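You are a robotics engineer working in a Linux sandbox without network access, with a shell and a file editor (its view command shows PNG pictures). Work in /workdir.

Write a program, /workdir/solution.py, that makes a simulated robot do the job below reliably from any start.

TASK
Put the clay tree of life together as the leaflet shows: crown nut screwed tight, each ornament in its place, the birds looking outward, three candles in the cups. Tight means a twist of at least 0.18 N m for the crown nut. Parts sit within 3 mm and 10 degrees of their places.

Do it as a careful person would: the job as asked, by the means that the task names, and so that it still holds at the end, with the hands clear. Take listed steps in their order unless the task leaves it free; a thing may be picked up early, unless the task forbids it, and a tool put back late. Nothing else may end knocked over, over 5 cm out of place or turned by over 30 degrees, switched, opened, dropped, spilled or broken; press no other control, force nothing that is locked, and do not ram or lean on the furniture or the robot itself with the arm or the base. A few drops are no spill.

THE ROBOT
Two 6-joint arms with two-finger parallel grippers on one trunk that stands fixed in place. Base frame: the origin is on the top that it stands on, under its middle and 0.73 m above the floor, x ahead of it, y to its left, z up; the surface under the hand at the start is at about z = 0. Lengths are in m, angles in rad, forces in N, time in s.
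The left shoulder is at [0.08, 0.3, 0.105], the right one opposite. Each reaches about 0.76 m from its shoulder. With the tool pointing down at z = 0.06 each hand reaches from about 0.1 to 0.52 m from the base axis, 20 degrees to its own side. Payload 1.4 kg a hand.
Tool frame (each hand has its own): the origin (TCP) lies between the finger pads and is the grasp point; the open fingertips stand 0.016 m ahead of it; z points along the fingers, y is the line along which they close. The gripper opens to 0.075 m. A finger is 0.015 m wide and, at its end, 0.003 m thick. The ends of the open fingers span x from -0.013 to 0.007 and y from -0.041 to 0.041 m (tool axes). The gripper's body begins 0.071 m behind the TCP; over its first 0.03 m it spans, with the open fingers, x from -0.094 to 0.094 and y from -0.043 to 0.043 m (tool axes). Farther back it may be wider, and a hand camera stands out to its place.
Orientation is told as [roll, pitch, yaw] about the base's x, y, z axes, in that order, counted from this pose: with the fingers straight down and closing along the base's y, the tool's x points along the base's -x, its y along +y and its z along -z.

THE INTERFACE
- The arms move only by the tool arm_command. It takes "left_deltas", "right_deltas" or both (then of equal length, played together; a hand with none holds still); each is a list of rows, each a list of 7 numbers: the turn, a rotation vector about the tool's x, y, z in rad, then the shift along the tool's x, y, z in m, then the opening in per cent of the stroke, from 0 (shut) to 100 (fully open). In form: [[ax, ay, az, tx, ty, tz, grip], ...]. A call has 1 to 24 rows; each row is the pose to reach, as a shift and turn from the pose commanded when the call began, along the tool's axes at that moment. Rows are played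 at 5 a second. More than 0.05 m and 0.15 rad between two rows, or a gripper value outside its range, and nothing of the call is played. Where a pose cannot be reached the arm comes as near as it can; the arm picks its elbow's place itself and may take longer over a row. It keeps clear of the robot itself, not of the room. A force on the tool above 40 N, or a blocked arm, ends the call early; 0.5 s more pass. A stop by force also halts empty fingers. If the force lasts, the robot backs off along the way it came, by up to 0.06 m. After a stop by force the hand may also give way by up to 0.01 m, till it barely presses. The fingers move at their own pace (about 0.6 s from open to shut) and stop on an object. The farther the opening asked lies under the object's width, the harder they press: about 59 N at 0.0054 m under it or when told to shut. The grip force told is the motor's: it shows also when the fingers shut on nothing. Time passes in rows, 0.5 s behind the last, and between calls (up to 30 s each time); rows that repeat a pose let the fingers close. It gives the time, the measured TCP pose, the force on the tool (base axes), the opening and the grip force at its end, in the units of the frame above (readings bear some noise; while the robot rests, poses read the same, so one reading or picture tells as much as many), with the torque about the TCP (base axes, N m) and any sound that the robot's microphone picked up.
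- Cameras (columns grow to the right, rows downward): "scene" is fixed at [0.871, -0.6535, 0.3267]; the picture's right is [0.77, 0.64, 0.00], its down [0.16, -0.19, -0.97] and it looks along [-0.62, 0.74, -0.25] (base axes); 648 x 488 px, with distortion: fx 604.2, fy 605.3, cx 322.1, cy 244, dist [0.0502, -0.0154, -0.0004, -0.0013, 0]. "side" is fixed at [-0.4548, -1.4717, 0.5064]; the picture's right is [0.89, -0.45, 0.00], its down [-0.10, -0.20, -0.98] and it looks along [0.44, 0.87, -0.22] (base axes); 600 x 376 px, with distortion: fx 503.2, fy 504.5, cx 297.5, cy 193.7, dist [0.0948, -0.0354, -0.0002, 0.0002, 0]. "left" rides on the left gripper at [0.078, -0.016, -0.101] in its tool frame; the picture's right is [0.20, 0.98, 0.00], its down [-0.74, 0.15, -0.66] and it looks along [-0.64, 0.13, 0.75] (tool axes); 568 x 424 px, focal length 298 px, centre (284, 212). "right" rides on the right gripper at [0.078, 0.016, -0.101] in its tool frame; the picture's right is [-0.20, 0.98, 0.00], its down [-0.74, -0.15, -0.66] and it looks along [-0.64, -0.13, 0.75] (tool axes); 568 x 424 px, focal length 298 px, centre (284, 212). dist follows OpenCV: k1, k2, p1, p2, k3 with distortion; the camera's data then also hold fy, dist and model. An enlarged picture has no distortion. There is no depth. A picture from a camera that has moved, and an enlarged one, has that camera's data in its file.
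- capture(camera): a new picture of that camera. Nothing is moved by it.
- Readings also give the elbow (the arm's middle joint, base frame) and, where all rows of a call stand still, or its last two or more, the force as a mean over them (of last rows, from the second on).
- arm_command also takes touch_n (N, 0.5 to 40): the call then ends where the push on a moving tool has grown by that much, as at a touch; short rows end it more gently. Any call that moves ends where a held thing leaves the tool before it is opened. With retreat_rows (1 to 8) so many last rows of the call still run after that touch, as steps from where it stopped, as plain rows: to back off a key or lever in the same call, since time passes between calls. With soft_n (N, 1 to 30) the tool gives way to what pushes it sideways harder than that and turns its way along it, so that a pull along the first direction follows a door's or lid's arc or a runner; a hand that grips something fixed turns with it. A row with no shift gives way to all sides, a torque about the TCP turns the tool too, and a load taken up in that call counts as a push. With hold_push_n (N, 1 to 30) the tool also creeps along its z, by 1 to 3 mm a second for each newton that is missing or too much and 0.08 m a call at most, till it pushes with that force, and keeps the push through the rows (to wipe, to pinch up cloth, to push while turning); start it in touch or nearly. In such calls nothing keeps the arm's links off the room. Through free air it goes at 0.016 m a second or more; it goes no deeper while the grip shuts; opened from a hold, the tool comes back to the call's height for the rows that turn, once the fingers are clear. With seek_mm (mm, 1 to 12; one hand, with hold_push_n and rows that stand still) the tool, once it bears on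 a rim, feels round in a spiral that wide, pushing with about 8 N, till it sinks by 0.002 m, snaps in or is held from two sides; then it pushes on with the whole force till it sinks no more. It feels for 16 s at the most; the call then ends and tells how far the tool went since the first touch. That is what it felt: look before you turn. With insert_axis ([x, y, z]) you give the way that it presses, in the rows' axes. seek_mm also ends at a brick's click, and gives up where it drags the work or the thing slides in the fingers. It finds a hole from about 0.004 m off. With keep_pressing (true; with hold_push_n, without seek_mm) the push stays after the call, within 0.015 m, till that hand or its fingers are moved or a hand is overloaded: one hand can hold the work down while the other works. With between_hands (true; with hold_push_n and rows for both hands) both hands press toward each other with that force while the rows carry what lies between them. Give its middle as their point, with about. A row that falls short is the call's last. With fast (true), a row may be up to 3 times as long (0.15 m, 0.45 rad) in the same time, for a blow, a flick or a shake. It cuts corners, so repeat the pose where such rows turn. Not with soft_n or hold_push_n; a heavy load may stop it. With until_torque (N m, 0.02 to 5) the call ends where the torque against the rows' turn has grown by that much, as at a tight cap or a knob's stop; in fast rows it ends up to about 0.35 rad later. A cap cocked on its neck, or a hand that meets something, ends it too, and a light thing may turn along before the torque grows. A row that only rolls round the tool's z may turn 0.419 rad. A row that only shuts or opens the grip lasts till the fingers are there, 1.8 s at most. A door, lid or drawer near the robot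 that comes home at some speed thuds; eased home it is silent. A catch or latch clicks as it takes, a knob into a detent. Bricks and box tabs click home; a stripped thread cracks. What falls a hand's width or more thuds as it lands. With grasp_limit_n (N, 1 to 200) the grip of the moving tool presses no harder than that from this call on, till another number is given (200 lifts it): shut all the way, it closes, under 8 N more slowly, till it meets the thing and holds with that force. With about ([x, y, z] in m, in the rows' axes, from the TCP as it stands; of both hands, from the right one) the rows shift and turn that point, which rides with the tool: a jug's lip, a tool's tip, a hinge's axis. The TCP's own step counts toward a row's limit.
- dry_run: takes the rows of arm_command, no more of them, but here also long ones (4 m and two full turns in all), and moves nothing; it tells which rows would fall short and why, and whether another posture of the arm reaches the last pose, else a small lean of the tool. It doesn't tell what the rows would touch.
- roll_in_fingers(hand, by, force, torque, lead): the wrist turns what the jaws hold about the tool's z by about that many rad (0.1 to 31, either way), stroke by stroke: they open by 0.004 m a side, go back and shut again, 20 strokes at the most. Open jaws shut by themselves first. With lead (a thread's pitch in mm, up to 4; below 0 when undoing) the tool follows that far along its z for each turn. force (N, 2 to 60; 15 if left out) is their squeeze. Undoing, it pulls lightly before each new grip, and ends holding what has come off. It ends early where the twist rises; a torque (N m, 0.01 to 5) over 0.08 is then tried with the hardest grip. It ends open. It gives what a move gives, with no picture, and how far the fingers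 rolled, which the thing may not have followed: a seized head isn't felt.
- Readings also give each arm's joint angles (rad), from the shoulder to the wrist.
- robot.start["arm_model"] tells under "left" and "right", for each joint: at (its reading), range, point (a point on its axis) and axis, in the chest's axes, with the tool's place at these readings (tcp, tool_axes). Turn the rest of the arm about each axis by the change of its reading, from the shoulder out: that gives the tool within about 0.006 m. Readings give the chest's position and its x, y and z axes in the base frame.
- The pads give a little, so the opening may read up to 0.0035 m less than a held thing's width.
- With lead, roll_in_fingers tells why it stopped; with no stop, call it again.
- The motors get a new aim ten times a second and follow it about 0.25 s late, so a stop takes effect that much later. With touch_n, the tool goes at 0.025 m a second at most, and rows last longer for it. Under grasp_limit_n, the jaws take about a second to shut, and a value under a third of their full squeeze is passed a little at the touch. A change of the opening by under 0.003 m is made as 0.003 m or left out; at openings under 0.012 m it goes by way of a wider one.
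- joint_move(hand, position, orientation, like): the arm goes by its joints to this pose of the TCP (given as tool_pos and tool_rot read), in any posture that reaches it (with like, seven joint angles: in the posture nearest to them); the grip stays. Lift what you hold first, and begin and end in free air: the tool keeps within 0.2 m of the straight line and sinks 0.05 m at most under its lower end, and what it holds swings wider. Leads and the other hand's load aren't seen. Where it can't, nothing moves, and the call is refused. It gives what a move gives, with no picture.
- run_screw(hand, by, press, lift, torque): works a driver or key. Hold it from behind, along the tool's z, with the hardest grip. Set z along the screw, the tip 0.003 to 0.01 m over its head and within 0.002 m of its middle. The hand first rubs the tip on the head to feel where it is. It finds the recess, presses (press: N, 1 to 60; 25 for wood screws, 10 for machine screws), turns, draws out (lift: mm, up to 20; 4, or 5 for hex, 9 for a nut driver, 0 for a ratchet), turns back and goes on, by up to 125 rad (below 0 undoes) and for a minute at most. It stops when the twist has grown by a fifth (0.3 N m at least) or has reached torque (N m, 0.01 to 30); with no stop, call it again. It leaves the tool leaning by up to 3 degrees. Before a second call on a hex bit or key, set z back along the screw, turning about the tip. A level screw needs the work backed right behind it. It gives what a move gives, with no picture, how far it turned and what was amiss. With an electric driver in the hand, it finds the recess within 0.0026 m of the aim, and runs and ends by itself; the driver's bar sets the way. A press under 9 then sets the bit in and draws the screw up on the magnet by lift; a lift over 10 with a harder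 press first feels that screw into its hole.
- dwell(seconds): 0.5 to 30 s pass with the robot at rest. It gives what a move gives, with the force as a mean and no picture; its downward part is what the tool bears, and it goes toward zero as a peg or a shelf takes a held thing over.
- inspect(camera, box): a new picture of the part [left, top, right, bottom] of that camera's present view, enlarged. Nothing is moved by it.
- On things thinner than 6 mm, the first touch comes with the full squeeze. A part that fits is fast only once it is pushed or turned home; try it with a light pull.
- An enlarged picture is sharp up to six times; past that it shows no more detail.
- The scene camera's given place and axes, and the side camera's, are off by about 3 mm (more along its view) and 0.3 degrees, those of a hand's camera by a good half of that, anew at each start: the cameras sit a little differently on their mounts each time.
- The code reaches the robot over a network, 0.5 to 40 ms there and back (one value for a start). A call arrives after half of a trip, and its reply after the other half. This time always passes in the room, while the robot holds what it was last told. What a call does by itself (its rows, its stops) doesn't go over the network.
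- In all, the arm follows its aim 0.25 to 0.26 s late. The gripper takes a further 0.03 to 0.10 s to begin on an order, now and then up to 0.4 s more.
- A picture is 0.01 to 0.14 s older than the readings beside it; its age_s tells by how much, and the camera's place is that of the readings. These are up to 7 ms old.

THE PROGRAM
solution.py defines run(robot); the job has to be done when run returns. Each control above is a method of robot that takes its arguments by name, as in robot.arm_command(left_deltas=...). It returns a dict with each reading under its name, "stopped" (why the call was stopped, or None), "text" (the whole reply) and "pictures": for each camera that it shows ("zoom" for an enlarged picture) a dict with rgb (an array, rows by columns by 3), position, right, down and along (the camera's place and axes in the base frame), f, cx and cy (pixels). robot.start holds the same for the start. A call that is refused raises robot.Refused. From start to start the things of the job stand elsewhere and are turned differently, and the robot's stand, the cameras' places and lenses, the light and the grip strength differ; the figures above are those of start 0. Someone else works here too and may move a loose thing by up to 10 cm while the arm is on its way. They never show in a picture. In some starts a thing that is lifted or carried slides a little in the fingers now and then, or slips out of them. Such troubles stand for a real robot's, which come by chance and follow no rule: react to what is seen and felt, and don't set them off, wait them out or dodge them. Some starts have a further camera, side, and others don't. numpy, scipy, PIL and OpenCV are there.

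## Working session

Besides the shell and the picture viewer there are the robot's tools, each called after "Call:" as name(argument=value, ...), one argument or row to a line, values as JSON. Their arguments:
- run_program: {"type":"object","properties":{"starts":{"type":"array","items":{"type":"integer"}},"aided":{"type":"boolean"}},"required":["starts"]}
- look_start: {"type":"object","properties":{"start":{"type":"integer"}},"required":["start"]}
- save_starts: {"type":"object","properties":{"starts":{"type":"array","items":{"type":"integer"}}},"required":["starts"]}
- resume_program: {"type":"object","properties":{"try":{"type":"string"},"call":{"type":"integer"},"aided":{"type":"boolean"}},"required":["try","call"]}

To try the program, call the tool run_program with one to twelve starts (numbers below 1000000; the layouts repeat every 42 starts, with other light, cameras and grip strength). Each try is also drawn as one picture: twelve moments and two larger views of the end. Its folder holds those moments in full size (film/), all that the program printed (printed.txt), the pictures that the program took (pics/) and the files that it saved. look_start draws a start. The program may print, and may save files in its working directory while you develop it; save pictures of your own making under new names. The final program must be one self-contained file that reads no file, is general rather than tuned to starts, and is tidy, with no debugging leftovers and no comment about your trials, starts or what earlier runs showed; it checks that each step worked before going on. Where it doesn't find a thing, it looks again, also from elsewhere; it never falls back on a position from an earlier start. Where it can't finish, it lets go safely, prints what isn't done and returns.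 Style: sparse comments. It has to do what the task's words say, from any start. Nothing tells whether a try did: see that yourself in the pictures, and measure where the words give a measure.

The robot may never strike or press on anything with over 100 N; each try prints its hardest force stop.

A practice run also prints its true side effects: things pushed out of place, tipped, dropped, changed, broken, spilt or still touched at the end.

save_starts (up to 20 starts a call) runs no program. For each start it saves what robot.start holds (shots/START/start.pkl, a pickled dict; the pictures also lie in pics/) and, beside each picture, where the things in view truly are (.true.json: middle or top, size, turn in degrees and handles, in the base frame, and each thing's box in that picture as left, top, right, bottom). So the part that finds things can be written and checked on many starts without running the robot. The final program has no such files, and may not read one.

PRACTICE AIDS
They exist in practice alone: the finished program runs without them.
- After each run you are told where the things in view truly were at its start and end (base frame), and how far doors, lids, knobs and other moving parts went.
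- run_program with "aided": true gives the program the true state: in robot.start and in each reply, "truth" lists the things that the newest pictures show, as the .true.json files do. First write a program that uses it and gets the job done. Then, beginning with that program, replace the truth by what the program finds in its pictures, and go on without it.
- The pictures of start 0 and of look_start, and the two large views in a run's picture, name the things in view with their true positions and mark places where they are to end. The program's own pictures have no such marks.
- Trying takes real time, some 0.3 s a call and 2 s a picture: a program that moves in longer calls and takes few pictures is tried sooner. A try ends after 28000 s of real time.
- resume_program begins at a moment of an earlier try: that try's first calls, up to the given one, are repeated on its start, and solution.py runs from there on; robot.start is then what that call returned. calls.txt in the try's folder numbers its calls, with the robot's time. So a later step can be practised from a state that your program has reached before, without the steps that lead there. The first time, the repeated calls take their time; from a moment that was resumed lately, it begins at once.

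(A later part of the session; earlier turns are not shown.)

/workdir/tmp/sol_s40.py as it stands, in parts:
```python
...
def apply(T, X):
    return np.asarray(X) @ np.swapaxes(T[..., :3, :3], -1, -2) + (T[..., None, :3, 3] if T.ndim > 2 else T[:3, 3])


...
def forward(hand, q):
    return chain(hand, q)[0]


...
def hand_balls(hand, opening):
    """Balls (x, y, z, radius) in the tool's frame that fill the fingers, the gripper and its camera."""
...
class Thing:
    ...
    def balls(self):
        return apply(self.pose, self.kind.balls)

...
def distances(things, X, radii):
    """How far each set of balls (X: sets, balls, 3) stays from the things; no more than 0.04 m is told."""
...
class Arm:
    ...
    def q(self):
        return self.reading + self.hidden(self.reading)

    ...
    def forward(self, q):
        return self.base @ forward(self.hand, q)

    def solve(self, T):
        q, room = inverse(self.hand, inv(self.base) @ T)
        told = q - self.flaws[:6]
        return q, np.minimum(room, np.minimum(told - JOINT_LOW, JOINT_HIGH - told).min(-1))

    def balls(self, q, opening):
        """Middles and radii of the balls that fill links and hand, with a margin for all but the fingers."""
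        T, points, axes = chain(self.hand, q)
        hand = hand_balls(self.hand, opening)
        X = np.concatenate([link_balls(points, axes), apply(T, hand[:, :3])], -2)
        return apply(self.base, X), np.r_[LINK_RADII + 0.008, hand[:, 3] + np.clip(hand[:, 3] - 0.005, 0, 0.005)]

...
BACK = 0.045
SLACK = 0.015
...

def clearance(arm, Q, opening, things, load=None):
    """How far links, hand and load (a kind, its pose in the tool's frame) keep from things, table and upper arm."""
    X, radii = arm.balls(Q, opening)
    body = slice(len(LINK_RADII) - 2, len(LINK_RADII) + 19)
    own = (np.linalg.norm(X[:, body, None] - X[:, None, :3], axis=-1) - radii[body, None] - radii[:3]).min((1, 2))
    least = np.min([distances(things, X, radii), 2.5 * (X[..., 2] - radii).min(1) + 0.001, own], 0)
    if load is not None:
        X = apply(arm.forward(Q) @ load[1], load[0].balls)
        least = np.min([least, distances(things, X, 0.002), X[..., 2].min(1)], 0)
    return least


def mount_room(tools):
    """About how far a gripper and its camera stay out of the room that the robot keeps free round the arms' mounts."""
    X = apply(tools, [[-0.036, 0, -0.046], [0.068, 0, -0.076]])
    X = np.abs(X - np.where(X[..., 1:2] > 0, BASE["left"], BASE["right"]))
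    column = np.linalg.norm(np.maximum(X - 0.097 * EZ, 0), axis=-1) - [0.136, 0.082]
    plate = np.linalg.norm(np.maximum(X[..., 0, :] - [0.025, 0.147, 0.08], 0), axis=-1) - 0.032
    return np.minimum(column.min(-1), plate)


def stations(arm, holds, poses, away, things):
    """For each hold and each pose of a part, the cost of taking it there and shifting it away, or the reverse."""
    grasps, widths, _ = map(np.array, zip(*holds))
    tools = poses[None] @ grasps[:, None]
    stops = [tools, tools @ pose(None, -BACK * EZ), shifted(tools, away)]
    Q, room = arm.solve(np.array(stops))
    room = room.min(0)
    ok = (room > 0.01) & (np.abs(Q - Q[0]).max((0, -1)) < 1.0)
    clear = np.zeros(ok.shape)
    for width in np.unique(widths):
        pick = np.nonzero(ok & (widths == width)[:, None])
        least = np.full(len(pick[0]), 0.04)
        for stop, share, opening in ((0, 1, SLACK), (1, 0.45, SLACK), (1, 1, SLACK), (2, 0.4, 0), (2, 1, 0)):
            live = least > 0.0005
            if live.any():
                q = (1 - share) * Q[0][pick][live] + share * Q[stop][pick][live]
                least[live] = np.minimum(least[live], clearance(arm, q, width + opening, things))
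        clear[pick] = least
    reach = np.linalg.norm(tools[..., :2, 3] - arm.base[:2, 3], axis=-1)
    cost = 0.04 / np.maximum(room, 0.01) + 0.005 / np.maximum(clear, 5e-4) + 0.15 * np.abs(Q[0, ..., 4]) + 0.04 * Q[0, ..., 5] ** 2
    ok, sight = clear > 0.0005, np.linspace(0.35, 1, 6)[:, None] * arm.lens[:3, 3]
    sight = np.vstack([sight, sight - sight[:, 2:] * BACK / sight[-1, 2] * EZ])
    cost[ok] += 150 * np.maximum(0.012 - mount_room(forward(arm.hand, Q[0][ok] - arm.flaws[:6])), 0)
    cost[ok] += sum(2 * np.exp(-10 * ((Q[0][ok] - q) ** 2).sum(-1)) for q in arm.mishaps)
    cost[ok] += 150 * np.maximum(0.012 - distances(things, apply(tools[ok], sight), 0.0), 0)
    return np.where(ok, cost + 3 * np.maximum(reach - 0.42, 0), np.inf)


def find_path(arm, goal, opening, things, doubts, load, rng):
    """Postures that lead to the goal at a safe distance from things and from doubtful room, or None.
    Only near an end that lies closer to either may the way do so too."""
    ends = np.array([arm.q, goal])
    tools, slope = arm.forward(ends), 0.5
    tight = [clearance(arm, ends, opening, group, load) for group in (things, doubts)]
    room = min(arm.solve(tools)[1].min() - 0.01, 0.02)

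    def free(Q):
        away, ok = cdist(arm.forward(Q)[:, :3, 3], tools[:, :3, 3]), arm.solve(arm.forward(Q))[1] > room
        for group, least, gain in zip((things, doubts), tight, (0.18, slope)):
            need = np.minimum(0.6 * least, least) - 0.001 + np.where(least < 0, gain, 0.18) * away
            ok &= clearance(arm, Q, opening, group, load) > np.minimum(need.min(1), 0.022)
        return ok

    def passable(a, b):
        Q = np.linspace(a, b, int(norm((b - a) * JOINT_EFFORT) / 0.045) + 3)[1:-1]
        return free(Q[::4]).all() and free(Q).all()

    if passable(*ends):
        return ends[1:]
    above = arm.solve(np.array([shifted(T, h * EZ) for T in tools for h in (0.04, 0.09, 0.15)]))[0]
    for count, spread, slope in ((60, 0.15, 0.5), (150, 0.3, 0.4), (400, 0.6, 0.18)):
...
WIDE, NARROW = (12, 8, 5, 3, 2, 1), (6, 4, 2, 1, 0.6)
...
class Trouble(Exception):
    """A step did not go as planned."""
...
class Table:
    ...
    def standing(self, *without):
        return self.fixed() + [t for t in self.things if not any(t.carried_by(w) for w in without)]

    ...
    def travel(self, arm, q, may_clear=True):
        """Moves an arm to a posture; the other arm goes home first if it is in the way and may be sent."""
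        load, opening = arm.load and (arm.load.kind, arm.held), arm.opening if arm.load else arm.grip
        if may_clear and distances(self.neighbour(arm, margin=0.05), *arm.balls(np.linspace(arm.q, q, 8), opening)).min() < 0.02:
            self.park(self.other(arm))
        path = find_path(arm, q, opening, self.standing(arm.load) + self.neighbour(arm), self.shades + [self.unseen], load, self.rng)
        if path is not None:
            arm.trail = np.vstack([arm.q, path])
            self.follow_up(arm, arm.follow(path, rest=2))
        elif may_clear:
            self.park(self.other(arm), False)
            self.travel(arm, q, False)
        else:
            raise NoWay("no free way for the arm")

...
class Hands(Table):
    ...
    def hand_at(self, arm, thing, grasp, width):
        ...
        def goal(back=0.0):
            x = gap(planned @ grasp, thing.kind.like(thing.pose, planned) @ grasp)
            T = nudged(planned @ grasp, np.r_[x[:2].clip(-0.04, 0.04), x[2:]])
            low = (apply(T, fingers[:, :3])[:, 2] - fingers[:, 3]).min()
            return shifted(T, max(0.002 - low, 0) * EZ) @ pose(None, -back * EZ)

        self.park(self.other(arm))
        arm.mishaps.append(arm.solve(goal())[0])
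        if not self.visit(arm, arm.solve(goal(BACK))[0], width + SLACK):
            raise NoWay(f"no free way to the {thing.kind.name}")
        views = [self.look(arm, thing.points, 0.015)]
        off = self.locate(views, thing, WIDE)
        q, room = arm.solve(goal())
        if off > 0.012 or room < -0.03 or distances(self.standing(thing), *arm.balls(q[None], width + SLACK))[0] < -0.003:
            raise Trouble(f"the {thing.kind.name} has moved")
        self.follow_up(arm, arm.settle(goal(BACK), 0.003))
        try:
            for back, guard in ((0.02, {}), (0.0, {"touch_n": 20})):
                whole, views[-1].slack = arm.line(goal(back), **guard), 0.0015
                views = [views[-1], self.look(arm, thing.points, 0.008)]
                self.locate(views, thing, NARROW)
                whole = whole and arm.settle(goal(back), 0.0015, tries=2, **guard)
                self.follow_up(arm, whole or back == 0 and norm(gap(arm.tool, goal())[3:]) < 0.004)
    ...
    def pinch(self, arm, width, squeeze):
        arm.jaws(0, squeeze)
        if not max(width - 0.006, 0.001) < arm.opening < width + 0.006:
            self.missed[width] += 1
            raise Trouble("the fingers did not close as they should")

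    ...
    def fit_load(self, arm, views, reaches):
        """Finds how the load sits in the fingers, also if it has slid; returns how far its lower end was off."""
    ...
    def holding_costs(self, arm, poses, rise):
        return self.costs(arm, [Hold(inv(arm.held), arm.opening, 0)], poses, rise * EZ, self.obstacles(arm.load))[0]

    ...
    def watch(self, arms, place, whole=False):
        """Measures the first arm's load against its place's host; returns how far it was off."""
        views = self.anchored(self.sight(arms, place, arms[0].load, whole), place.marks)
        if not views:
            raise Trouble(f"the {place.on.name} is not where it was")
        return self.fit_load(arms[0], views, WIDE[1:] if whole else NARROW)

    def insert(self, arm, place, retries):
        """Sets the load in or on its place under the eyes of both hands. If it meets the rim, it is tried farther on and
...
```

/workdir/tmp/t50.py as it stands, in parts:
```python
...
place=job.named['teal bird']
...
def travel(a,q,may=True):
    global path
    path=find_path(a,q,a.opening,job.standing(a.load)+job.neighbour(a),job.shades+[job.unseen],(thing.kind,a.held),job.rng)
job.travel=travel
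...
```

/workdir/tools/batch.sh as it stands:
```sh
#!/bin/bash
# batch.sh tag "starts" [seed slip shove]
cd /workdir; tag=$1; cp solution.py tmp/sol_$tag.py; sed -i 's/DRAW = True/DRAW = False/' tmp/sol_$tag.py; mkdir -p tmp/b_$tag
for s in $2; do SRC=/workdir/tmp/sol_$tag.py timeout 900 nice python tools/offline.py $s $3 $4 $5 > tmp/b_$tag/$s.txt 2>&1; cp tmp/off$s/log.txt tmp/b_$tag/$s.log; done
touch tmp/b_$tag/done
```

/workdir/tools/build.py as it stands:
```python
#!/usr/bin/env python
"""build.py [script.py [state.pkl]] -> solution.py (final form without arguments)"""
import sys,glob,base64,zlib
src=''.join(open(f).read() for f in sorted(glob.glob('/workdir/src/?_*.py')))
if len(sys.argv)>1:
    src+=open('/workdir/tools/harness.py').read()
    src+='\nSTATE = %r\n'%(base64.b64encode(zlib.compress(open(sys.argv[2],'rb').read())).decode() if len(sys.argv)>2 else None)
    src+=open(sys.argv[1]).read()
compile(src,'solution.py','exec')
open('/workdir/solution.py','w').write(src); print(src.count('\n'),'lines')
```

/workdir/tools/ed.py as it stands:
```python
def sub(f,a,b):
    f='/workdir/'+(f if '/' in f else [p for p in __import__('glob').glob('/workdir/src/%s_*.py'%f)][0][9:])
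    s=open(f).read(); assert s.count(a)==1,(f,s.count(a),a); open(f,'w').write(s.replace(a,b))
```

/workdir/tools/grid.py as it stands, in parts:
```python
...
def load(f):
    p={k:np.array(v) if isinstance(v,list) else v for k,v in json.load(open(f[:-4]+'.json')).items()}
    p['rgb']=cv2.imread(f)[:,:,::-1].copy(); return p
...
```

```bash
cd /workdir && cp -r src tmp/src_backup_040 && cat > tmp/e3.py <<'EOF'
import sys
sys.path.insert(0,'tools')
from ed import sub
sub('f', '''def clearance(arm, Q, opening, things, load=None):
    """How far links, hand and load (a kind, its pose in the tool's frame) keep from things, table and upper arm."""
''', '''def clearance(arm, Q, opening, things):
    """How far links and hand keep from things, table and upper arm."""
''')
sub('f', '''    least = np.min([distances(things, X, radii), 2.5 * (X[..., 2] - radii).min(1) + 0.001, own], 0)
    if load is not None:
        X = apply(arm.forward(Q) @ load[1], load[0].balls)
        least = np.min([least, distances(things, X, 0.002), X[..., 2].min(1)], 0)
    return least
''', '''    return np.min([distances(things, X, radii), 2.5 * (X[..., 2] - radii).min(1) + 0.001, own], 0)
''')
sub('f', '''def mount_room(tools):
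    """About how far a gripper and its camera stay out of the room that the robot keeps free round the arms' mounts."""
    X = apply(tools, [[-0.036, 0, -0.046], [0.068, 0, -0.076]])
''', '''def mount_room(arm, Q):
    """About how far a gripper and its camera stay out of the room that the robot keeps free round the arms' mounts."""
    X = apply(forward(arm.hand, Q - arm.flaws[:6]), [[-0.036, 0, -0.046], [0.068, 0, -0.076]])
''')
sub('f', "mount_room(forward(arm.hand, Q[0][ok] - arm.flaws[:6]))", "mount_room(arm, Q[0][ok])")
sub('f', '''def find_path(arm, goal, opening, things, doubts, load, rng):
    """Postures that lead to the goal at a safe distance from things and from doubtful room, or None.
    Only near an end that lies closer to either may the way do so too."""
    ends = np.array([arm.q, goal])
    tools, slope = arm.forward(ends), 0.5
    tight = [clearance(arm, ends, opening, group, load) for group in (things, doubts)]
    room = min(arm.solve(tools)[1].min() - 0.01, 0.02)

    def free(Q):
        away, ok = cdist(arm.forward(Q)[:, :3, 3], tools[:, :3, 3]), arm.solve(arm.forward(Q))[1] > room
        for group, least, gain in zip((things, doubts), tight, (0.18, slope)):
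            need = np.minimum(0.6 * least, least) - 0.001 + np.where(least < 0, gain, 0.18) * away
            ok &= clearance(arm, Q, opening, group, load) > np.minimum(need.min(1), 0.022)
        return ok
''', '''def find_path(arm, goal, opening, things, doubts, rng):
    """Postures that lead to the goal at a safe distance from things, from doubtful room and from the mounts, or None.
    Only near an end that lies closer to one of these may the way do so too."""
    ends = np.array([arm.q, goal])
    tools, slope, slender = arm.forward(ends), 0.5, hand_balls(arm.hand, opening)
    slender = np.vstack([slender[slender[:, 3] < 0.005, :3]] + ([apply(arm.held, arm.load.kind.balls)] if arm.load else []))

    def margins(Q):
        X = apply(arm.forward(Q), slender)
        return np.array([clearance(arm, Q, opening, things), np.minimum(distances(things, X, 0.002), X[..., 2].min(1)),
                         np.minimum(clearance(arm, Q, opening, doubts), distances(doubts, X, 0.002)), 2 * mount_room(arm, Q)])

    least, room = margins(ends)[:, None], min(arm.solve(tools)[1].min() - 0.01, 0.02)
    least[:2] = np.minimum(least[:2], np.maximum(least[1::-1], 0))

    def free(Q):
        away = cdist(arm.forward(Q)[:, :3, 3], tools[:, :3, 3])
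        need = np.where(least < 0, least + slope * away, 0.6 * least + 0.18 * away) - 0.001
        return (arm.solve(arm.forward(Q))[1] > room) & (margins(Q) > np.minimum(need.min(2), 0.022)).all(0)
''')
sub('g', '''        load, opening = arm.load and (arm.load.kind, arm.held), arm.opening if arm.load else arm.grip
''', '''        opening = arm.opening if arm.load else arm.grip
''')
sub('g', "self.shades + [self.unseen], load, self.rng)", "self.shades + [self.unseen], self.rng)")
sub('h', '''        q, room = arm.solve(goal())
        if off > 0.012 or room < -0.03 or distances(self.standing(thing), *arm.balls(q[None], width + SLACK))[0] < -0.003:
''', '''        Q, room = arm.solve(np.array([goal(), goal(0.02), goal(BACK)]))
        if off > 0.012 or room.min() < -0.03 or distances(self.standing(thing), *arm.balls(Q, width + SLACK)).min() < -0.003:
''')
sub('h', "if not max(width - 0.006, 0.001) < arm.opening < width + 0.006:", "if not np.clip(width - 0.006, 0.001, 0.72 * width) < arm.opening < width + 0.006:")
sub('h', '''        return self.fit_load(arms[0], views, WIDE[1:] if whole else NARROW)
''', '''        off = self.fit_load(arms[0], views, WIDE[1:] if whole else NARROW)
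        if off > 0.007 and np.isinf(self.holding_costs(arms[0], (place.pose @ place.way)[None], place.rise)[0]):
            raise Trouble(f"the {place.kind.name} has slid too far in the fingers")
        return off
''')
EOF
python tmp/e3.py; grep -n "mount_room\|find_path" -r tools/*.py src/*.py | cut -c1-150
sed -i 's/job.shades+\[job.unseen\],(thing.kind,a.held),job.rng/job.shades+[job.unseen],job.rng/' tmp/t50.py; time python tmp/t50.py | cut -c1-130 | head -60
```

```text
src/f_plan.py:50:def mount_room(arm, Q):
src/f_plan.py:81:    cost[ok] += 150 * np.maximum(0.012 - mount_room(arm, Q[0][ok]), 0)
src/f_plan.py:87:def find_path(arm, goal, opening, things, doubts, rng):
src/f_plan.py:97:                         np.minimum(clearance(arm, Q, opening, doubts), distances(doubts, X, 0.002)), 2 * mount_room(arm, Q)])
src/g_eyes.py:91:        path = find_path(arm, q, opening, self.standing(arm.load) + self.neighbour(arm), self.shades + [self.unseen], self.rng)
884 tool [126.43  37.42  53.27] q [-1.47 -0.35  2.5   0.4   0.38  0.53] room 0.5510981568430493 clear [17.95]
887 tool [133.58  24.21  32.6 ] q [-1.5  -0.18  2.45  0.38  0.5   0.74] room 0.6005775833320346 clear [1.3]
891 tool [143.57  19.96  16.75] q [-1.46 -0.12  2.47  0.3   0.48  0.7 ] room 0.5851571535615592 clear [2.46]
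bird [168.43  -0.44   7.44] flower [179.96 -32.79  86.7 ] exits [array([0.  , 0.  , 0.03])]
tool [144.69   2.58  44.18] q [-1.46 -0.15  2.4   0.35  0.5   0.75] room 0.657666848055364
[[-1.56 -0.58  2.58  0.47  0.59  0.68]
 [-1.45 -0.55  2.39  0.24  0.34  0.18]
 [-1.2  -0.67  2.44  0.16  0.37 -1.94]
 [-1.13 -0.51  2.43  0.21  0.47 -1.92]]
[-1.46 -0.15  2.4   0.35  0.5   0.75] [144.69   2.58  44.18] hand -16.0 bird 14.8 | flower: hand 11.2 bird 28.7
[-1.47 -0.18  2.41  0.35  0.5   0.75] [143.36   6.38  47.78] hand -8.0 bird 10.9 | flower: hand 14.5 bird 27.5
[-1.48 -0.21  2.42  0.36  0.51  0.74] [142.07  10.24  51.21] hand -4.7 bird 8.5 | flower: hand 17.8 bird 25.1
[-1.48 -0.23  2.43  0.37  0.52  0.74] [140.84  14.12  54.47] hand -2.7 bird 9.6 | flower: hand 21.1 bird 24.5
[-1.49 -0.26  2.44  0.38  0.52  0.73] [139.66  18.04  57.57] hand 1.1 bird 10.9 | flower: hand 24.5 bird 24.4
[-1.5  -0.29  2.46  0.39  0.53  0.73] [138.53  21.99  60.49] hand 8.9 bird 13.8 | flower: hand 28.0 bird 24.7
[-1.5  -0.32  2.47  0.39  0.53  0.72] [137.45  25.95  63.25] hand 12.8 bird 15.1 | flower: hand 31.5 bird 25.5
[-1.51 -0.35  2.48  0.4   0.54  0.72] [136.43  29.93  65.85] hand 12.9 bird 16.8 | flower: hand 35.0 bird 27.8
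[-1.52 -0.38  2.49  0.41  0.55  0.71] [135.47  33.91  68.27] hand 18.0 bird 18.8 | flower: hand 38.6 bird 30.0
[-1.52 -0.41  2.51  0.42  0.55  0.71] [134.56  37.9   70.53] hand 18.2 bird 21.5 | flower: hand 40.0 bird 32.6
[-1.53 -0.43  2.52  0.43  0.56  0.7 ] [133.7   41.89  72.63] hand 21.1 bird 23.7 | flower: hand 40.0 bird 35.1
[-1.54 -0.46  2.53  0.44  0.56  0.7 ] [132.9   45.86  74.56] hand 23.9 bird 26.1 | flower: hand 40.0 bird 36.8
[-1.54 -0.49  2.54  0.44  0.57  0.69] [132.16  49.82  76.33] hand 26.8 bird 28.1 | flower: hand 40.0 bird 37.9
[-1.55 -0.52  2.55  0.45  0.57  0.69] [131.47  53.76  77.94] hand 29.4 bird 30.4 | flower: hand 40.0 bird 39.7
[-1.56 -0.55  2.57  0.46  0.58  0.68] [130.83  57.67  79.39] hand 27.8 bird 32.5 | flower: hand 40.0 bird 40.0
[-1.56 -0.58  2.58  0.47  0.59  0.68] [130.25  61.55  80.69] hand 26.3 bird 34.2 | flower: hand 40.0 bird 40.0
[-1.56 -0.58  2.57  0.46  0.57  0.65] [130.37  57.02  85.04] hand 26.5 bird 35.6 | flower: hand 40.0 bird 38.2
[-1.55 -0.57  2.56  0.44  0.56  0.62] [130.57  52.51  89.51] hand 26.6 bird 32.4 | flower: hand 40.0 bird 32.4
[-1.54 -0.57  2.54  0.43  0.54  0.59] [130.84  48.03  94.11] hand 26.7 bird 28.4 | flower: hand 40.0 bird 28.4
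[-1.54 -0.57  2.53  0.42  0.53  0.56] [131.19  43.58  98.84] hand 26.8 bird 25.6 | flower: hand 40.0 bird 25.6
[-1.53 -0.57  2.52  0.4   0.51  0.53] [131.62  39.17 103.68] hand 26.9 bird 24.4 | flower: hand 40.0 bird 24.4
[-1.52 -0.57  2.51  0.39  0.5   0.5 ] [132.12  34.81 108.65] hand 27.0 bird 25.6 | flower: hand 40.0 bird 25.6
[-1.52 -0.57  2.5   0.38  0.48  0.47] [132.7   30.48 113.75] hand 27.1 bird 25.1 | flower: hand 40.0 bird 25.1
[-1.51 -0.56  2.49  0.36  0.47  0.44] [133.34  26.21 118.96] hand 26.9 bird 25.8 | flower: hand 40.0 bird 25.8
[-1.5  -0.56  2.48  0.35  0.46  0.41] [134.06  21.98 124.3 ] hand 27.0 bird 24.7 | flower: hand 40.0 bird 24.7
[-1.5  -0.56  2.47  0.34  0.44  0.38] [134.84  17.82 129.76] hand 27.2 bird 25.5 | flower: hand 40.0 bird 25.5
[-1.49 -0.56  2.46  0.32  0.43  0.35] [135.69  13.71 135.34] hand 27.3 bird 28.9 | flower: hand 36.7 bird 28.9
[-1.49 -0.56  2.44  0.31  0.41  0.32] [136.6    9.66 141.05] hand 27.4 bird 31.0 | flower: hand 35.0 bird 32.7
[-1.48 -0.55  2.43  0.3   0.4   0.29] [137.57   5.68 146.87] hand 27.5 bird 28.6 | flower: hand 34.4 bird 36.6
[-1.47 -0.55  2.42  0.28  0.38  0.27] [138.6    1.77 152.81] hand 27.6 bird 26.8 | flower: hand 39.0 bird 40.0
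[-1.47 -0.55  2.41  0.27  0.37  0.24] [139.68  -2.07 158.87] hand 27.7 bird 27.5 | flower: hand 40.0 bird 40.0
[-1.46 -0.55  2.4   0.26  0.35  0.21] [140.82  -5.83 165.05] hand 27.8 bird 28.9 | flower: hand 40.0 bird 40.0
[-1.45 -0.55  2.39  0.24  0.34  0.18] [142.    -9.51 171.35] hand 27.9 bird 29.0 | flower: hand 40.0 bird 40.0
[-1.45 -0.55  2.39  0.24  0.34  0.15] [144.32  -8.51 171.87] hand 27.8 bird 27.4 | flower: hand 40.0 bird 40.0
[-1.45 -0.55  2.39  0.24  0.34  0.12] [146.65  -7.52 172.42] hand 27.7 bird 27.3 | flower: hand 40.0 bird 40.0
[-1.44 -0.55  2.39  0.24  0.34  0.09] [148.97  -6.53 173.  ] hand 27.6 bird 25.6 | flower: hand 40.0 bird 40.0
[-1.44 -0.55  2.39  0.24  0.34  0.06] [151.29  -5.55 173.61] hand 27.5 bird 26.1 | flower: hand 40.0 bird 40.0
[-1.44 -0.56  2.39  0.24  0.34  0.03] [153.6   -4.56 174.26] hand 27.4 bird 26.6 | flower: hand 40.0 bird 40.0
[-1.43 -0.56  2.39  0.24  0.34 -0.  ] [155.92  -3.58 174.94] hand 27.3 bird 26.9 | flower: hand 40.0 bird 40.0
[-1.43 -0.56  2.39  0.24  0.34 -0.03] [158.22  -2.6  175.65] hand 27.2 bird 25.2 | flower: hand 40.0 bird 40.0
[[-1.49 -0.49  2.55  0.37  0.4   0.89]
 [-1.51 -0.66  2.57  0.29  0.35  0.24]
 [-1.35 -0.65  2.37 -0.09  0.36 -1.94]
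 [-1.13 -0.51  2.43  0.21  0.47 -1.92]]
[[-1.66 -0.71  2.71  0.38  0.47  0.87]
 [-1.37 -0.56  2.22  0.43  0.51 -0.67]
 [-1.13 -0.51  2.43  0.21  0.47 -1.92]]
after [-1.13 -0.52  2.45  0.18  0.47 -1.91]
real	0m5.176s
user	0m5.389s
sys	0m0.270s
```

```bash
cd /workdir && cat > tmp/e4.py <<'EOF'
import sys
sys.path.insert(0,'tools')
from ed import sub
sub('f', "((60, 0.15, 0.5), (150, 0.3, 0.4), (400, 0.6, 0.18))", "((60, 0.15, 0.5), (150, 0.3, 0.4), (400, 0.6, 0.18), (150, 0.3, 0.06))")
EOF
python tmp/e4.py; python tools/build.py tmp/empty.py; ls shots | wc -l; ls shots | sort -n | tr '\n' ' '; (tools/batch.sh s41a "33 38 10 20" & tools/batch.sh s41b "23 13 32 6"; wait); tail -qn 3 tmp/b_s41[ab]/*.txt | cut -c1-200; grep -c TROUBLE tmp/b_s41[ab]/*.log
```

```text
2645 lines
42
0 1 2 3 4 5 6 7 8 9 10 11 12 13 14 15 16 17 18 19 20 21 22 23 24 25 26 27 28 29 30 31 32 33 34 35 36 37 38 39 40 41 
Still running in the background as job /tmp/bash_jobs.1000/7ab4e057590b (pid 7020).
```

```bash
cd /workdir && cat /tmp/bash_jobs.1000/7ab4e057590b/stdout | tail -34
```

```text
2645 lines
42
0 1 2 3 4 5 6 7 8 9 10 11 12 13 14 15 16 17 18 19 20 21 22 23 24 25 26 27 28 29 30 31 32 33 34 35 36 37 38 39 40 41 HITS 0 []
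start 10 sim 956 calls 434 pics 359 real 226
RESULT 10 OK [] True
HITS 0 []
start 20 sim 975 calls 446 pics 364 real 174
RESULT 20 OK [] True
HITS 0 []
start 33 sim 1253 calls 561 pics 450 real 448
RESULT 33 OK [] True
HITS 0 []
start 38 sim 992 calls 454 pics 371 real 178
RESULT 38 OK [] True
HITS 0 []
start 13 sim 1063 calls 512 pics 398 real 203
RESULT 13 OK [] True
HITS 0 []
start 23 sim 1059 calls 483 pics 383 real 171
RESULT 23 OK [] True
HITS 0 []
start 32 sim 967 calls 436 pics 358 real 164
RESULT 32 OK [] True
HITS 0 []
start 6 sim 1003 calls 461 pics 376 real 234
RESULT 6 OK [] True
tmp/b_s41a/10.log:0
tmp/b_s41a/20.log:0
tmp/b_s41a/33.log:0
tmp/b_s41a/38.log:0
tmp/b_s41b/13.log:0
tmp/b_s41b/23.log:0
tmp/b_s41b/32.log:0
tmp/b_s41b/6.log:0
```

```bash
cd /workdir && cat > tmp/e5.py <<'EOF'
import sys
sys.path.insert(0,'tools')
from ed import sub
sub('g', '''    """A step did not go as planned."""

''', '''    """A step did not go as planned; the weight tells how much of the patience it uses up."""
    weight = 1


class Lost(Trouble):
    """The whole table was searched in vain."""
    weight = 4

''')
sub('i', 'raise Trouble(f"no {place.kind.name} is to be found")', 'raise Lost(f"no {place.kind.name} is to be found")')
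sub('i', "troubles[place] += 1\n", 'troubles[place] += getattr(trouble, "weight", 1)\n')
sub('i', "troubles[place] > 12:", "troubles[place] > 16:")
sub('i', "acts[place] > 40 or", "acts[place] > 50 or")
sub('i', "sum(troubles.values()) < 50:", "sum(troubles.values()) < 60:")
EOF
python tmp/e5.py; sed -n 8,22p src/g_eyes.py; python tools/build.py tmp/empty.py; python -m pyflakes solution.py | head -5
```

```text
class Trouble(Exception):
    """A step did not go as planned; the weight tells how much of the patience it uses up."""
    weight = 1


class Lost(Trouble):
    """The whole table was searched in vain."""
    weight = 4


class NoWay(Trouble):
    """No safe move was found, and nothing has moved."""


2651 lines
python3.13: No module named pyflakes
```

Call:
run_program(
  starts=[46,51,142,102,110,115,124,159,122],
)

```text
start 46: the program ran to its end; ended at 1382 s after 918 calls; force stops 0; side effects: none; picture: runs/041_start46/film.png
truly, at the start (base frame, m): tree foot middle [0.28, -0.037, 0.075], turned -89.0 degrees; long bough middle [0.403, 0.177, 0.031], turned 87.0 degrees; trunk bead middle [0.161, -0.145, 0.018], turned -11.0 degrees; short bough middle [0.386, -0.234, 0.021], turned 33.0 degrees; clay cactus middle [0.242, 0.378, 0.026], turned 15.0 degrees; clay pomegranate middle [0.341, 0.16, 0.02], turned 72.0 degrees; clay flower middle [0.149, -0.003, 0.016], turned -118.0 degrees; clay bird middle [0.515, 0.243, 0.007], turned 38.0 degrees; clay flower middle [0.133, 0.22, 0.016], turned 132.0 degrees; clay cactus middle [0.1, 0.12, 0.026], turned -93.0 degrees; clay pomegranate middle [0.401, -0.143, 0.02], turned -82.0 degrees; purple candle middle [0.42, -0.043, 0.034], turned -156.0 degrees; purple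 candle middle [0.114, -0.154, 0.034], turned 114.0 degrees; purple candle middle [0.218, -0.431, 0.034], turned 125.0 degrees; crown nut middle [0.398, -0.32, 0.017], turned -162.0 degrees; candle holder middle [0.26, -0.315, 0.01], turned -90.0 degrees
truly, at the end (base frame, m): tree foot middle [0.274, -0.032, 0.075], turned -115.0 degrees; long bough middle [0.274, -0.032, 0.081], turned 65.0 degrees; trunk bead middle [0.274, -0.033, 0.094], turned 30.0 degrees; short bough middle [0.274, -0.032, 0.133], turned 64.0 degrees; clay cactus middle [0.296, -0.082, 0.047], turned -100.0 degrees; clay pomegranate middle [0.222, -0.047, 0.041], turned 66.0 degrees; clay flower middle [0.236, -0.114, 0.085], turned -130.0 degrees; clay bird middle [0.295, 0.011, 0.163], turned 63.0 degrees; clay bird middle [0.253, -0.076, 0.163], turned -116.0 degrees; clay flower middle [0.312, 0.049, 0.085], turned -176.0 degrees; clay cactus middle [0.327, -0.017, 0.047], turned -11.0 degrees; clay pomegranate middle [0.252, 0.018, 0.041], turned -7.0 degrees; purple candle middle [0.274, -0.033, 0.19], turned -163.0 degrees; purple candle middle [0.332, 0.09, 0.122], turned -172.0 degrees; purple candle middle [0.216, -0.154, 0.122], turned -110.0 degrees; crown nut middle [0.274, -0.032, 0.155], turned -165.0 degrees
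long bough: the long bough is not where it was
The tree of life is put together.
[call 918 t 1382 real 2054] pics 382

start 51: the program ran to its end; ended at 1408 s after 906 calls; force stops 0; side effects: none; picture: runs/041_start51/film.png
truly, at the start (base frame, m): tree foot middle [0.295, 0.053, 0.075], turned 17.0 degrees; long bough middle [0.418, 0.31, 0.031], turned -89.0 degrees; trunk bead middle [0.132, 0.145, 0.018], turned -18.0 degrees; short bough middle [0.486, -0.272, 0.021], turned -138.0 degrees; clay cactus middle [0.181, 0.323, 0.026], turned 153.0 degrees; clay pomegranate middle [0.161, 0.478, 0.02], turned -165.0 degrees; clay flower middle [0.342, 0.255, 0.016], turned -111.0 degrees; clay bird middle [0.222, 0.484, 0.007], turned -26.0 degrees; clay bird middle [0.389, 0.45, 0.015], turned 56.0 degrees; clay flower middle [0.474, 0.304, 0.016], turned -122.0 degrees; clay cactus middle [0.144, 0.264, 0.026], turned 86.0 degrees; clay pomegranate middle [0.166, -0.105, 0.02], turned 165.0 degrees; purple candle middle [0.444, -0.101, 0.034], turned -162.0 degrees; purple candle middle [0.318, -0.078, 0.034], turned -108.0 degrees; purple candle middle [0.156, -0.232, 0.034], turned -28.0 degrees; crown nut middle [0.423, 0.006, 0.017], turned 99.0 degrees
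truly, at the end (base frame, m): tree foot middle [0.278, 0.033, 0.075], turned 50.0 degrees; long bough middle [0.278, 0.033, 0.081], turned 48.0 degrees; trunk bead middle [0.277, 0.032, 0.094], turned -158.0 degrees; short bough middle [0.278, 0.033, 0.133], turned -130.0 degrees; clay cactus middle [0.333, 0.035, 0.047], turned -143.0 degrees; clay pomegranate middle [0.224, 0.032, 0.041], turned 52.0 degrees; clay flower middle [0.218, -0.033, 0.085], turned -126.0 degrees; clay bird middle [0.308, 0.07, 0.163], turned 51.0 degrees; clay bird middle [0.246, -0.004, 0.163], turned -130.0 degrees; clay flower middle [0.339, 0.1, 0.085], turned 92.0 degrees; clay cactus middle [0.287, -0.021, 0.047], turned -100.0 degrees; clay pomegranate middle [0.27, 0.086, 0.041], turned 159.0 degrees; purple candle middle [0.369, 0.133, 0.122], turned 171.0 degrees; purple candle middle [0.279, 0.033, 0.19], turned -99.0 degrees; purple candle middle [0.187, -0.067, 0.122], turned -76.0 degrees; crown nut middle [0.278, 0.033, 0.155], turned 78.0 degrees
bead: the bead is not where it was
The tree of life is put together.
[call 906 t 1408 real 2202] pics 366

start 142: the program ran to its end; ended at 1301 s after 851 calls; force stops 0; side effects: none; picture: runs/041_start142/film.png
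truly, at the start (base frame, m): tree foot middle [0.151, -0.065, 0.075], turned 92.0 degrees; long bough middle [0.419, 0.273, 0.031], turned -90.0 degrees; trunk bead middle [0.413, -0.253, 0.018], turned -161.0 degrees; short bough middle [0.292, -0.414, 0.021], turned 165.0 degrees; clay cactus middle [0.353, 0.312, 0.026], turned -144.0 degrees; clay pomegranate middle [0.331, 0.119, 0.02], turned 96.0 degrees; clay flower middle [0.191, 0.083, 0.016], turned 170.0 degrees; clay bird middle [0.335, 0.065, 0.015], turned 44.0 degrees; clay bird middle [0.19, 0.487, 0.007], turned -34.0 degrees; clay flower middle [0.329, 0.481, 0.016], turned 17.0 degrees; clay cactus middle [0.358, 0.368, 0.026], turned -16.0 degrees; clay pomegranate middle [0.481, 0.315, 0.02], turned -75.0 degrees; purple candle middle [0.409, -0.109, 0.034], turned -76.0 degrees; purple candle middle [0.429, 0.051, 0.034], turned -43.0 degrees; purple candle middle [0.345, -0.071, 0.034], turned -85.0 degrees; crown nut middle [0.473, -0.31, 0.017], turned -67.0 degrees
truly, at the end (base frame, m): tree foot middle [0.258, -0.004, 0.075], turned 66.0 degrees; long bough middle [0.258, -0.004, 0.081], turned -113.0 degrees; trunk bead middle [0.258, -0.004, 0.094], turned -121.0 degrees; short bough middle [0.258, -0.004, 0.133], turned -114.0 degrees; clay cactus middle [0.31, 0.013, 0.047], turned -114.0 degrees; clay pomegranate middle [0.234, 0.046, 0.041], turned -12.0 degrees; clay flower middle [0.223, -0.087, 0.085], turned -142.0 degrees; clay bird middle [0.277, 0.041, 0.163], turned 65.0 degrees; clay bird middle [0.239, -0.048, 0.163], turned -115.0 degrees; clay flower middle [0.293, 0.078, 0.085], turned -113.0 degrees; clay cactus middle [0.282, -0.053, 0.047], turned -84.0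 degrees; clay pomegranate middle [0.206, -0.021, 0.041], turned 142.0 degrees; purple candle middle [0.258, -0.004, 0.19], turned -70.0 degrees; purple candle middle [0.311, 0.121, 0.122], turned -3.0 degrees; purple candle middle [0.205, -0.128, 0.122], turned -103.0 degrees; crown nut middle [0.258, -0.004, 0.155], turned -63.0 degrees
The tree of life is put together.
[call 851 t 1300 real 2005] pics 365

start 102: the program ran to its end; ended at 1373 s after 900 calls; force stops 0; side effects: none; picture: runs/041_start102/film.png
truly, at the start (base frame, m): tree foot middle [0.273, -0.025, 0.075], turned -86.0 degrees; long bough middle [0.408, 0.357, 0.031], turned -82.0 degrees; trunk bead middle [0.348, -0.199, 0.018], turned -180.0 degrees; short bough middle [0.138, -0.038, 0.021], turned 86.0 degrees; clay cactus middle [0.116, 0.081, 0.026], turned 87.0 degrees; clay pomegranate middle [0.313, 0.433, 0.02], turned -111.0 degrees; clay flower middle [0.283, 0.343, 0.016], turned 7.0 degrees; clay bird middle [0.477, 0.069, 0.013], turned 159.0 degrees; clay bird middle [0.347, 0.149, 0.007], turned -51.0 degrees; clay flower middle [0.22, 0.395, 0.016], turned -101.0 degrees; clay cactus middle [0.118, 0.149, 0.026], turned -34.0 degrees; clay pomegranate middle [0.395, -0.016, 0.02], turned -79.0 degrees; purple candle middle [0.172, -0.382, 0.034], turned 151.0 degrees; purple candle middle [0.434, -0.185, 0.034], turned -49.0 degrees; purple candle middle [0.127, -0.133, 0.034], turned -135.0 degrees; crown nut middle [0.417, -0.254, 0.017], turned 30.0 degrees
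truly, at the end (base frame, m): tree foot middle [0.278, -0.03, 0.075], turned -112.0 degrees; long bough middle [0.278, -0.03, 0.081], turned -111.0 degrees; trunk bead middle [0.277, -0.029, 0.094], turned 153.0 degrees; short bough middle [0.278, -0.029, 0.133], turned 68.0 degrees; clay cactus middle [0.33, -0.012, 0.047], turned -7.0 degrees; clay pomegranate middle [0.227, -0.048, 0.041], turned 78.0 degrees; clay flower middle [0.246, -0.114, 0.085], turned 9.0 degrees; clay bird middle [0.296, 0.016, 0.163], turned 68.0 degrees; clay bird middle [0.259, -0.074, 0.163], turned -113.0 degrees; clay flower middle [0.31, 0.054, 0.085], turned 84.0 degrees; clay cactus middle [0.303, -0.078, 0.047], turned -37.0 degrees; clay pomegranate middle [0.253, 0.019, 0.041], turned -18.0 degrees; purple candle middle [0.229, -0.156, 0.122], turned -166.0 degrees; purple candle middle [0.327, 0.096, 0.122], turned -7.0 degrees; purple candle middle [0.278, -0.029, 0.19], turned -105.0 degrees; crown nut middle [0.278, -0.03, 0.155], turned 23.0 degrees
The tree of life is put together.
[call 900 t 1373 real 2211] pics 376

start 110: the program ran to its end; ended at 1433 s after 936 calls; force stops 0; side effects: none; picture: runs/041_start110/film.png
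truly, at the start (base frame, m): tree foot middle [0.332, 0.04, 0.075], turned 10.0 degrees; long bough middle [0.454, 0.351, 0.031], turned -96.0 degrees; trunk bead middle [0.457, -0.19, 0.018], turned 9.0 degrees; short bough middle [0.47, -0.264, 0.021], turned 172.0 degrees; clay cactus middle [0.449, 0.125, 0.026], turned 2.0 degrees; clay pomegranate middle [0.178, 0.286, 0.02], turned 168.0 degrees; clay flower middle [0.13, 0.075, 0.016], turned 94.0 degrees; clay bird middle [0.325, -0.108, 0.007], turned 112.0 degrees; clay bird middle [0.378, 0.271, 0.015], turned -35.0 degrees; clay flower middle [0.156, 0.159, 0.016], turned 81.0 degrees; clay cactus middle [0.145, 0.205, 0.026], turned 0.0 degrees; clay pomegranate middle [0.381, 0.355, 0.02], turned -1.0 degrees; purple candle middle [0.19, -0.153, 0.034], turned -160.0 degrees; purple candle middle [0.187, 0.002, 0.034], turned 86.0 degrees; purple candle middle [0.195, -0.112, 0.034], turned -79.0 degrees; crown nut middle [0.476, -0.029, 0.017], turned 13.0 degrees
truly, at the end (base frame, m): tree foot middle [0.3, 0.003, 0.075], turned -101.0 degrees; long bough middle [0.3, 0.003, 0.081], turned 77.0 degrees; trunk bead middle [0.3, 0.003, 0.094], turned 49.0 degrees; short bough middle [0.3, 0.002, 0.133], turned -100.0 degrees; clay cactus middle [0.348, 0.031, 0.047], turned 109.0 degrees; clay pomegranate middle [0.267, 0.046, 0.041], turned -56.0 degrees; clay flower middle [0.281, -0.085, 0.085], turned 63.0 degrees; clay bird middle [0.309, 0.05, 0.163], turned 80.0 degrees; clay bird middle [0.292, -0.046, 0.163], turned -100.0 degrees; clay flower middle [0.32, 0.09, 0.085], turned 94.0 degrees; clay cactus middle [0.333, -0.04, 0.047], turned -25.0 degrees; clay pomegranate middle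 [0.254, -0.025, 0.041], turned -118.0 degrees; purple candle middle [0.33, 0.135, 0.122], turned -115.0 degrees; purple candle middle [0.3, 0.003, 0.19], turned 91.0 degrees; purple candle middle [0.271, -0.13, 0.122], turned -133.0 degrees; crown nut middle [0.3, 0.003, 0.155], turned -25.0 degrees
The tree of life is put together.
[call 936 t 1433 real 2110] pics 376

start 115: the program ran to its end; ended at 1403 s after 958 calls; force stops 0; side effects: none; picture: runs/041_start115/film.png
truly, at the start (base frame, m): tree foot middle [0.332, -0.125, 0.075], turned -25.0 degrees; long bough middle [0.481, 0.168, 0.031], turned -88.0 degrees; trunk bead middle [0.484, -0.429, 0.018], turned -1.0 degrees; short bough middle [0.459, -0.329, 0.021], turned 33.0 degrees; clay cactus middle [0.131, -0.1, 0.026], turned -53.0 degrees; clay pomegranate middle [0.199, -0.063, 0.02], turned 105.0 degrees; clay flower middle [0.421, 0.23, 0.016], turned -59.0 degrees; clay bird middle [0.445, 0.326, 0.007], turned 67.0 degrees; clay bird middle [0.33, 0.028, 0.015], turned -175.0 degrees; clay flower middle [0.134, 0.057, 0.016], turned -144.0 degrees; clay cactus middle [0.427, 0.289, 0.026], turned -104.0 degrees; clay pomegranate middle [0.152, 0.281, 0.012], turned -115.0 degrees; purple candle middle [0.166, -0.515, 0.034], turned 88.0 degrees; purple candle middle [0.392, -0.47, 0.034], turned 78.0 degrees; purple candle middle [0.236, -0.326, 0.034], turned -126.0 degrees; crown nut middle [0.497, -0.113, 0.017], turned 42.0 degrees
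truly, at the end (base frame, m): tree foot middle [0.366, -0.076, 0.075], turned -120.0 degrees; long bough middle [0.365, -0.076, 0.081], turned -120.0 degrees; trunk bead middle [0.365, -0.077, 0.094], turned 59.0 degrees; short bough middle [0.366, -0.077, 0.133], turned 60.0 degrees; clay cactus middle [0.419, -0.065, 0.047], turned -120.0 degrees; clay pomegranate middle [0.347, -0.025, 0.041], turned 151.0 degrees; clay flower middle [0.321, -0.154, 0.085], turned -106.0 degrees; clay bird middle [0.39, -0.035, 0.163], turned 60.0 degrees; clay bird middle [0.342, -0.119, 0.163], turned -121.0 degrees; clay flower middle [0.41, 0.002, 0.085], turned 150.0 degrees; clay cactus middle [0.384, -0.128, 0.047], turned -40.0 degrees; clay pomegranate middle [0.313, -0.087, 0.041], turned -131.0 degrees; purple candle middle [0.432, 0.041, 0.122], turned 165.0 degrees; purple candle middle [0.298, -0.194, 0.122], turned 141.0 degrees; purple candle middle [0.366, -0.077, 0.19], turned -29.0 degrees; crown nut middle [0.366, -0.076, 0.155], turned -13.0 degrees
long bough: the long bough is not where it was
The tree of life is put together.
[call 958 t 1403 real 2101] pics 385

start 124: the program ran to its end; ended at 1237 s after 865 calls; force stops 0; side effects: none; picture: runs/041_start124/film.png
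truly, at the start (base frame, m): tree foot middle [0.33, -0.08, 0.075], turned -90.0 degrees; long bough middle [0.465, 0.227, 0.031], turned -98.0 degrees; trunk bead middle [0.163, -0.123, 0.018], turned -176.0 degrees; short bough middle [0.517, -0.451, 0.021], turned 170.0 degrees; clay cactus middle [0.223, 0.312, 0.026], turned -77.0 degrees; clay pomegranate middle [0.354, 0.353, 0.02], turned 132.0 degrees; clay flower middle [0.391, 0.177, 0.016], turned 158.0 degrees; clay bird middle [0.118, 0.145, 0.015], turned 18.0 degrees; clay bird middle [0.474, 0.062, 0.007], turned -63.0 degrees; clay flower middle [0.319, -0.194, 0.016], turned -178.0 degrees; clay cactus middle [0.132, 0.038, 0.026], turned 44.0 degrees; clay pomegranate middle [0.409, -0.241, 0.02], turned -48.0 degrees; purple candle middle [0.465, -0.034, 0.034], turned 119.0 degrees; purple candle middle [0.489, -0.212, 0.034], turned -100.0 degrees; purple candle middle [0.467, -0.115, 0.034], turned 162.0 degrees; crown nut middle [0.188, -0.022, 0.017], turned 102.0 degrees
truly, at the end (base frame, m): tree foot middle [0.336, -0.031, 0.075], turned -101.0 degrees; long bough middle [0.336, -0.031, 0.081], turned -101.0 degrees; trunk bead middle [0.335, -0.031, 0.094], turned -176.0 degrees; short bough middle [0.336, -0.032, 0.133], turned -101.0 degrees; clay cactus middle [0.369, -0.074, 0.047], turned -87.0 degrees; clay pomegranate middle [0.289, -0.058, 0.041], turned -2.0 degrees; clay flower middle [0.319, -0.119, 0.085], turned 80.0 degrees; clay bird middle [0.345, 0.015, 0.163], turned 79.0 degrees; clay bird middle [0.327, -0.079, 0.163], turned -101.0 degrees; clay flower middle [0.353, 0.058, 0.085], turned -145.0 degrees; clay cactus middle [0.383, -0.004, 0.047], turned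 -41.0 degrees; clay pomegranate middle [0.302, 0.012, 0.041], turned 49.0 degrees; purple candle middle [0.361, 0.102, 0.122], turned 168.0 degrees; purple candle middle [0.309, -0.164, 0.122], turned -94.0 degrees; purple candle middle [0.336, -0.032, 0.19], turned 169.0 degrees; crown nut middle [0.336, -0.031, 0.155], turned 13.0 degrees
The tree of life is put together.
[call 865 t 1237 real 1877] pics 369

start 159: the program ran to its end; ended at 1838 s after 1110 calls; force stops 0; side effects: none; picture: runs/041_start159/film.png
truly, at the start (base frame, m): tree foot middle [0.329, 0.032, 0.075], turned 179.0 degrees; long bough middle [0.475, 0.309, 0.031], turned -98.0 degrees; trunk bead middle [0.196, 0.073, 0.018], turned -64.0 degrees; short bough middle [0.45, -0.159, 0.021], turned 128.0 degrees; clay cactus middle [0.395, 0.175, 0.026], turned -56.0 degrees; clay pomegranate middle [0.138, 0.285, 0.012], turned -168.0 degrees; clay flower middle [0.421, 0.373, 0.016], turned 100.0 degrees; clay bird middle [0.165, -0.002, 0.007], turned -1.0 degrees; clay bird middle [0.185, 0.368, 0.007], turned -85.0 degrees; clay flower middle [0.127, 0.079, 0.016], turned -57.0 degrees; clay cactus middle [0.446, 0.205, 0.021], turned -114.0 degrees; clay pomegranate middle [0.465, -0.056, 0.02], turned -148.0 degrees; purple candle middle [0.392, -0.39, 0.034], turned 171.0 degrees; purple candle middle [0.42, -0.314, 0.034], turned 109.0 degrees; purple candle middle [0.342, -0.094, 0.034], turned -17.0 degrees; crown nut middle [0.227, -0.386, 0.017], turned 86.0 degrees
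truly, at the end (base frame, m): tree foot middle [0.288, 0.003, 0.075], turned -129.0 degrees; long bough middle [0.288, 0.003, 0.081], turned 50.0 degrees; trunk bead middle [0.289, 0.002, 0.094], turned -120.0 degrees; short bough middle [0.288, 0.003, 0.133], turned -129.0 degrees; clay cactus middle [0.343, 0.005, 0.047], turned -39.0 degrees; clay pomegranate middle [0.234, 0.001, 0.041], turned -99.0 degrees; clay flower middle [0.231, -0.067, 0.085], turned -85.0 degrees; clay bird middle [0.318, 0.04, 0.163], turned 50.0 degrees; clay bird middle [0.257, -0.034, 0.163], turned -130.0 degrees; clay flower middle [0.345, 0.072, 0.085], turned -116.0 degrees; clay cactus middle [0.298, -0.051, 0.047], turned 47.0 degrees; clay pomegranate middle [0.279, 0.056, 0.041], turned -162.0 degrees; purple candle middle [0.374, 0.106, 0.122], turned -102.0 degrees; purple candle middle [0.201, -0.1, 0.122], turned 154.0 degrees; purple candle middle [0.288, 0.003, 0.19], turned -20.0 degrees; crown nut middle [0.288, 0.003, 0.155], turned 146.0 degrees
back right cactus: the cactus is not where it was
The tree of life is put together.
[call 1110 t 1838 real 2744] pics 459

start 122: the program ran to its end; ended at 1546 s after 998 calls; force stops 0; side effects: none; picture: runs/041_start122/film.png
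truly, at the start (base frame, m): tree foot middle [0.301, -0.07, 0.075], turned -118.0 degrees; long bough middle [0.45, 0.116, 0.031], turned 88.0 degrees; trunk bead middle [0.35, -0.294, 0.018], turned 97.0 degrees; short bough middle [0.428, -0.412, 0.021], turned 0.0 degrees; clay cactus middle [0.206, 0.211, 0.012], turned -91.0 degrees; clay pomegranate middle [0.392, 0.141, 0.02], turned 50.0 degrees; clay flower middle [0.474, 0.336, 0.016], turned 143.0 degrees; clay bird middle [0.094, 0.173, 0.007], turned -81.0 degrees; clay bird middle [0.128, 0.098, 0.007], turned -116.0 degrees; clay flower middle [0.169, 0.236, 0.016], turned -163.0 degrees; clay cactus middle [0.535, 0.109, 0.026], turned 11.0 degrees; clay pomegranate middle [0.183, 0.085, 0.02], turned -11.0 degrees; purple candle middle [0.501, -0.281, 0.034], turned -164.0 degrees; purple candle middle [0.232, -0.198, 0.034], turned -126.0 degrees; purple candle middle [0.222, -0.473, 0.034], turned -12.0 degrees; crown nut middle [0.453, -0.202, 0.017], turned -125.0 degrees
truly, at the end (base frame, m): tree foot middle [0.33, -0.031, 0.075], turned -112.0 degrees; long bough middle [0.33, -0.031, 0.081], turned 67.0 degrees; trunk bead middle [0.33, -0.031, 0.094], turned 141.0 degrees; short bough middle [0.33, -0.03, 0.133], turned 68.0 degrees; clay cactus middle [0.355, -0.079, 0.047], turned 166.0 degrees; clay pomegranate middle [0.279, -0.049, 0.041], turned 59.0 degrees; clay flower middle [0.296, -0.114, 0.085], turned 39.0 degrees; clay bird middle [0.348, 0.014, 0.163], turned 69.0 degrees; clay bird middle [0.312, -0.075, 0.163], turned -113.0 degrees; clay flower middle [0.366, 0.052, 0.085], turned 69.0 degrees; clay cactus middle [0.382, -0.012, 0.047], turned -126.0 degrees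; clay pomegranate middle [0.306, 0.017, 0.041], turned -69.0 degrees; purple candle middle [0.383, 0.093, 0.122], turned -128.0 degrees; purple candle middle [0.331, -0.031, 0.19], turned -148.0 degrees; purple candle middle [0.277, -0.156, 0.122], turned 3.0 degrees; crown nut middle [0.33, -0.031, 0.155], turned -170.0 degrees
teal bird: the arm was stopped
teal bird: the arm was stopped
teal bird: the fingers did not close as they should
teal bird: the teal bird is not where it was
teal bird: the arm was stopped
The tree of life is put together.
[call 998 t 1546 real 2205] pics 414
```

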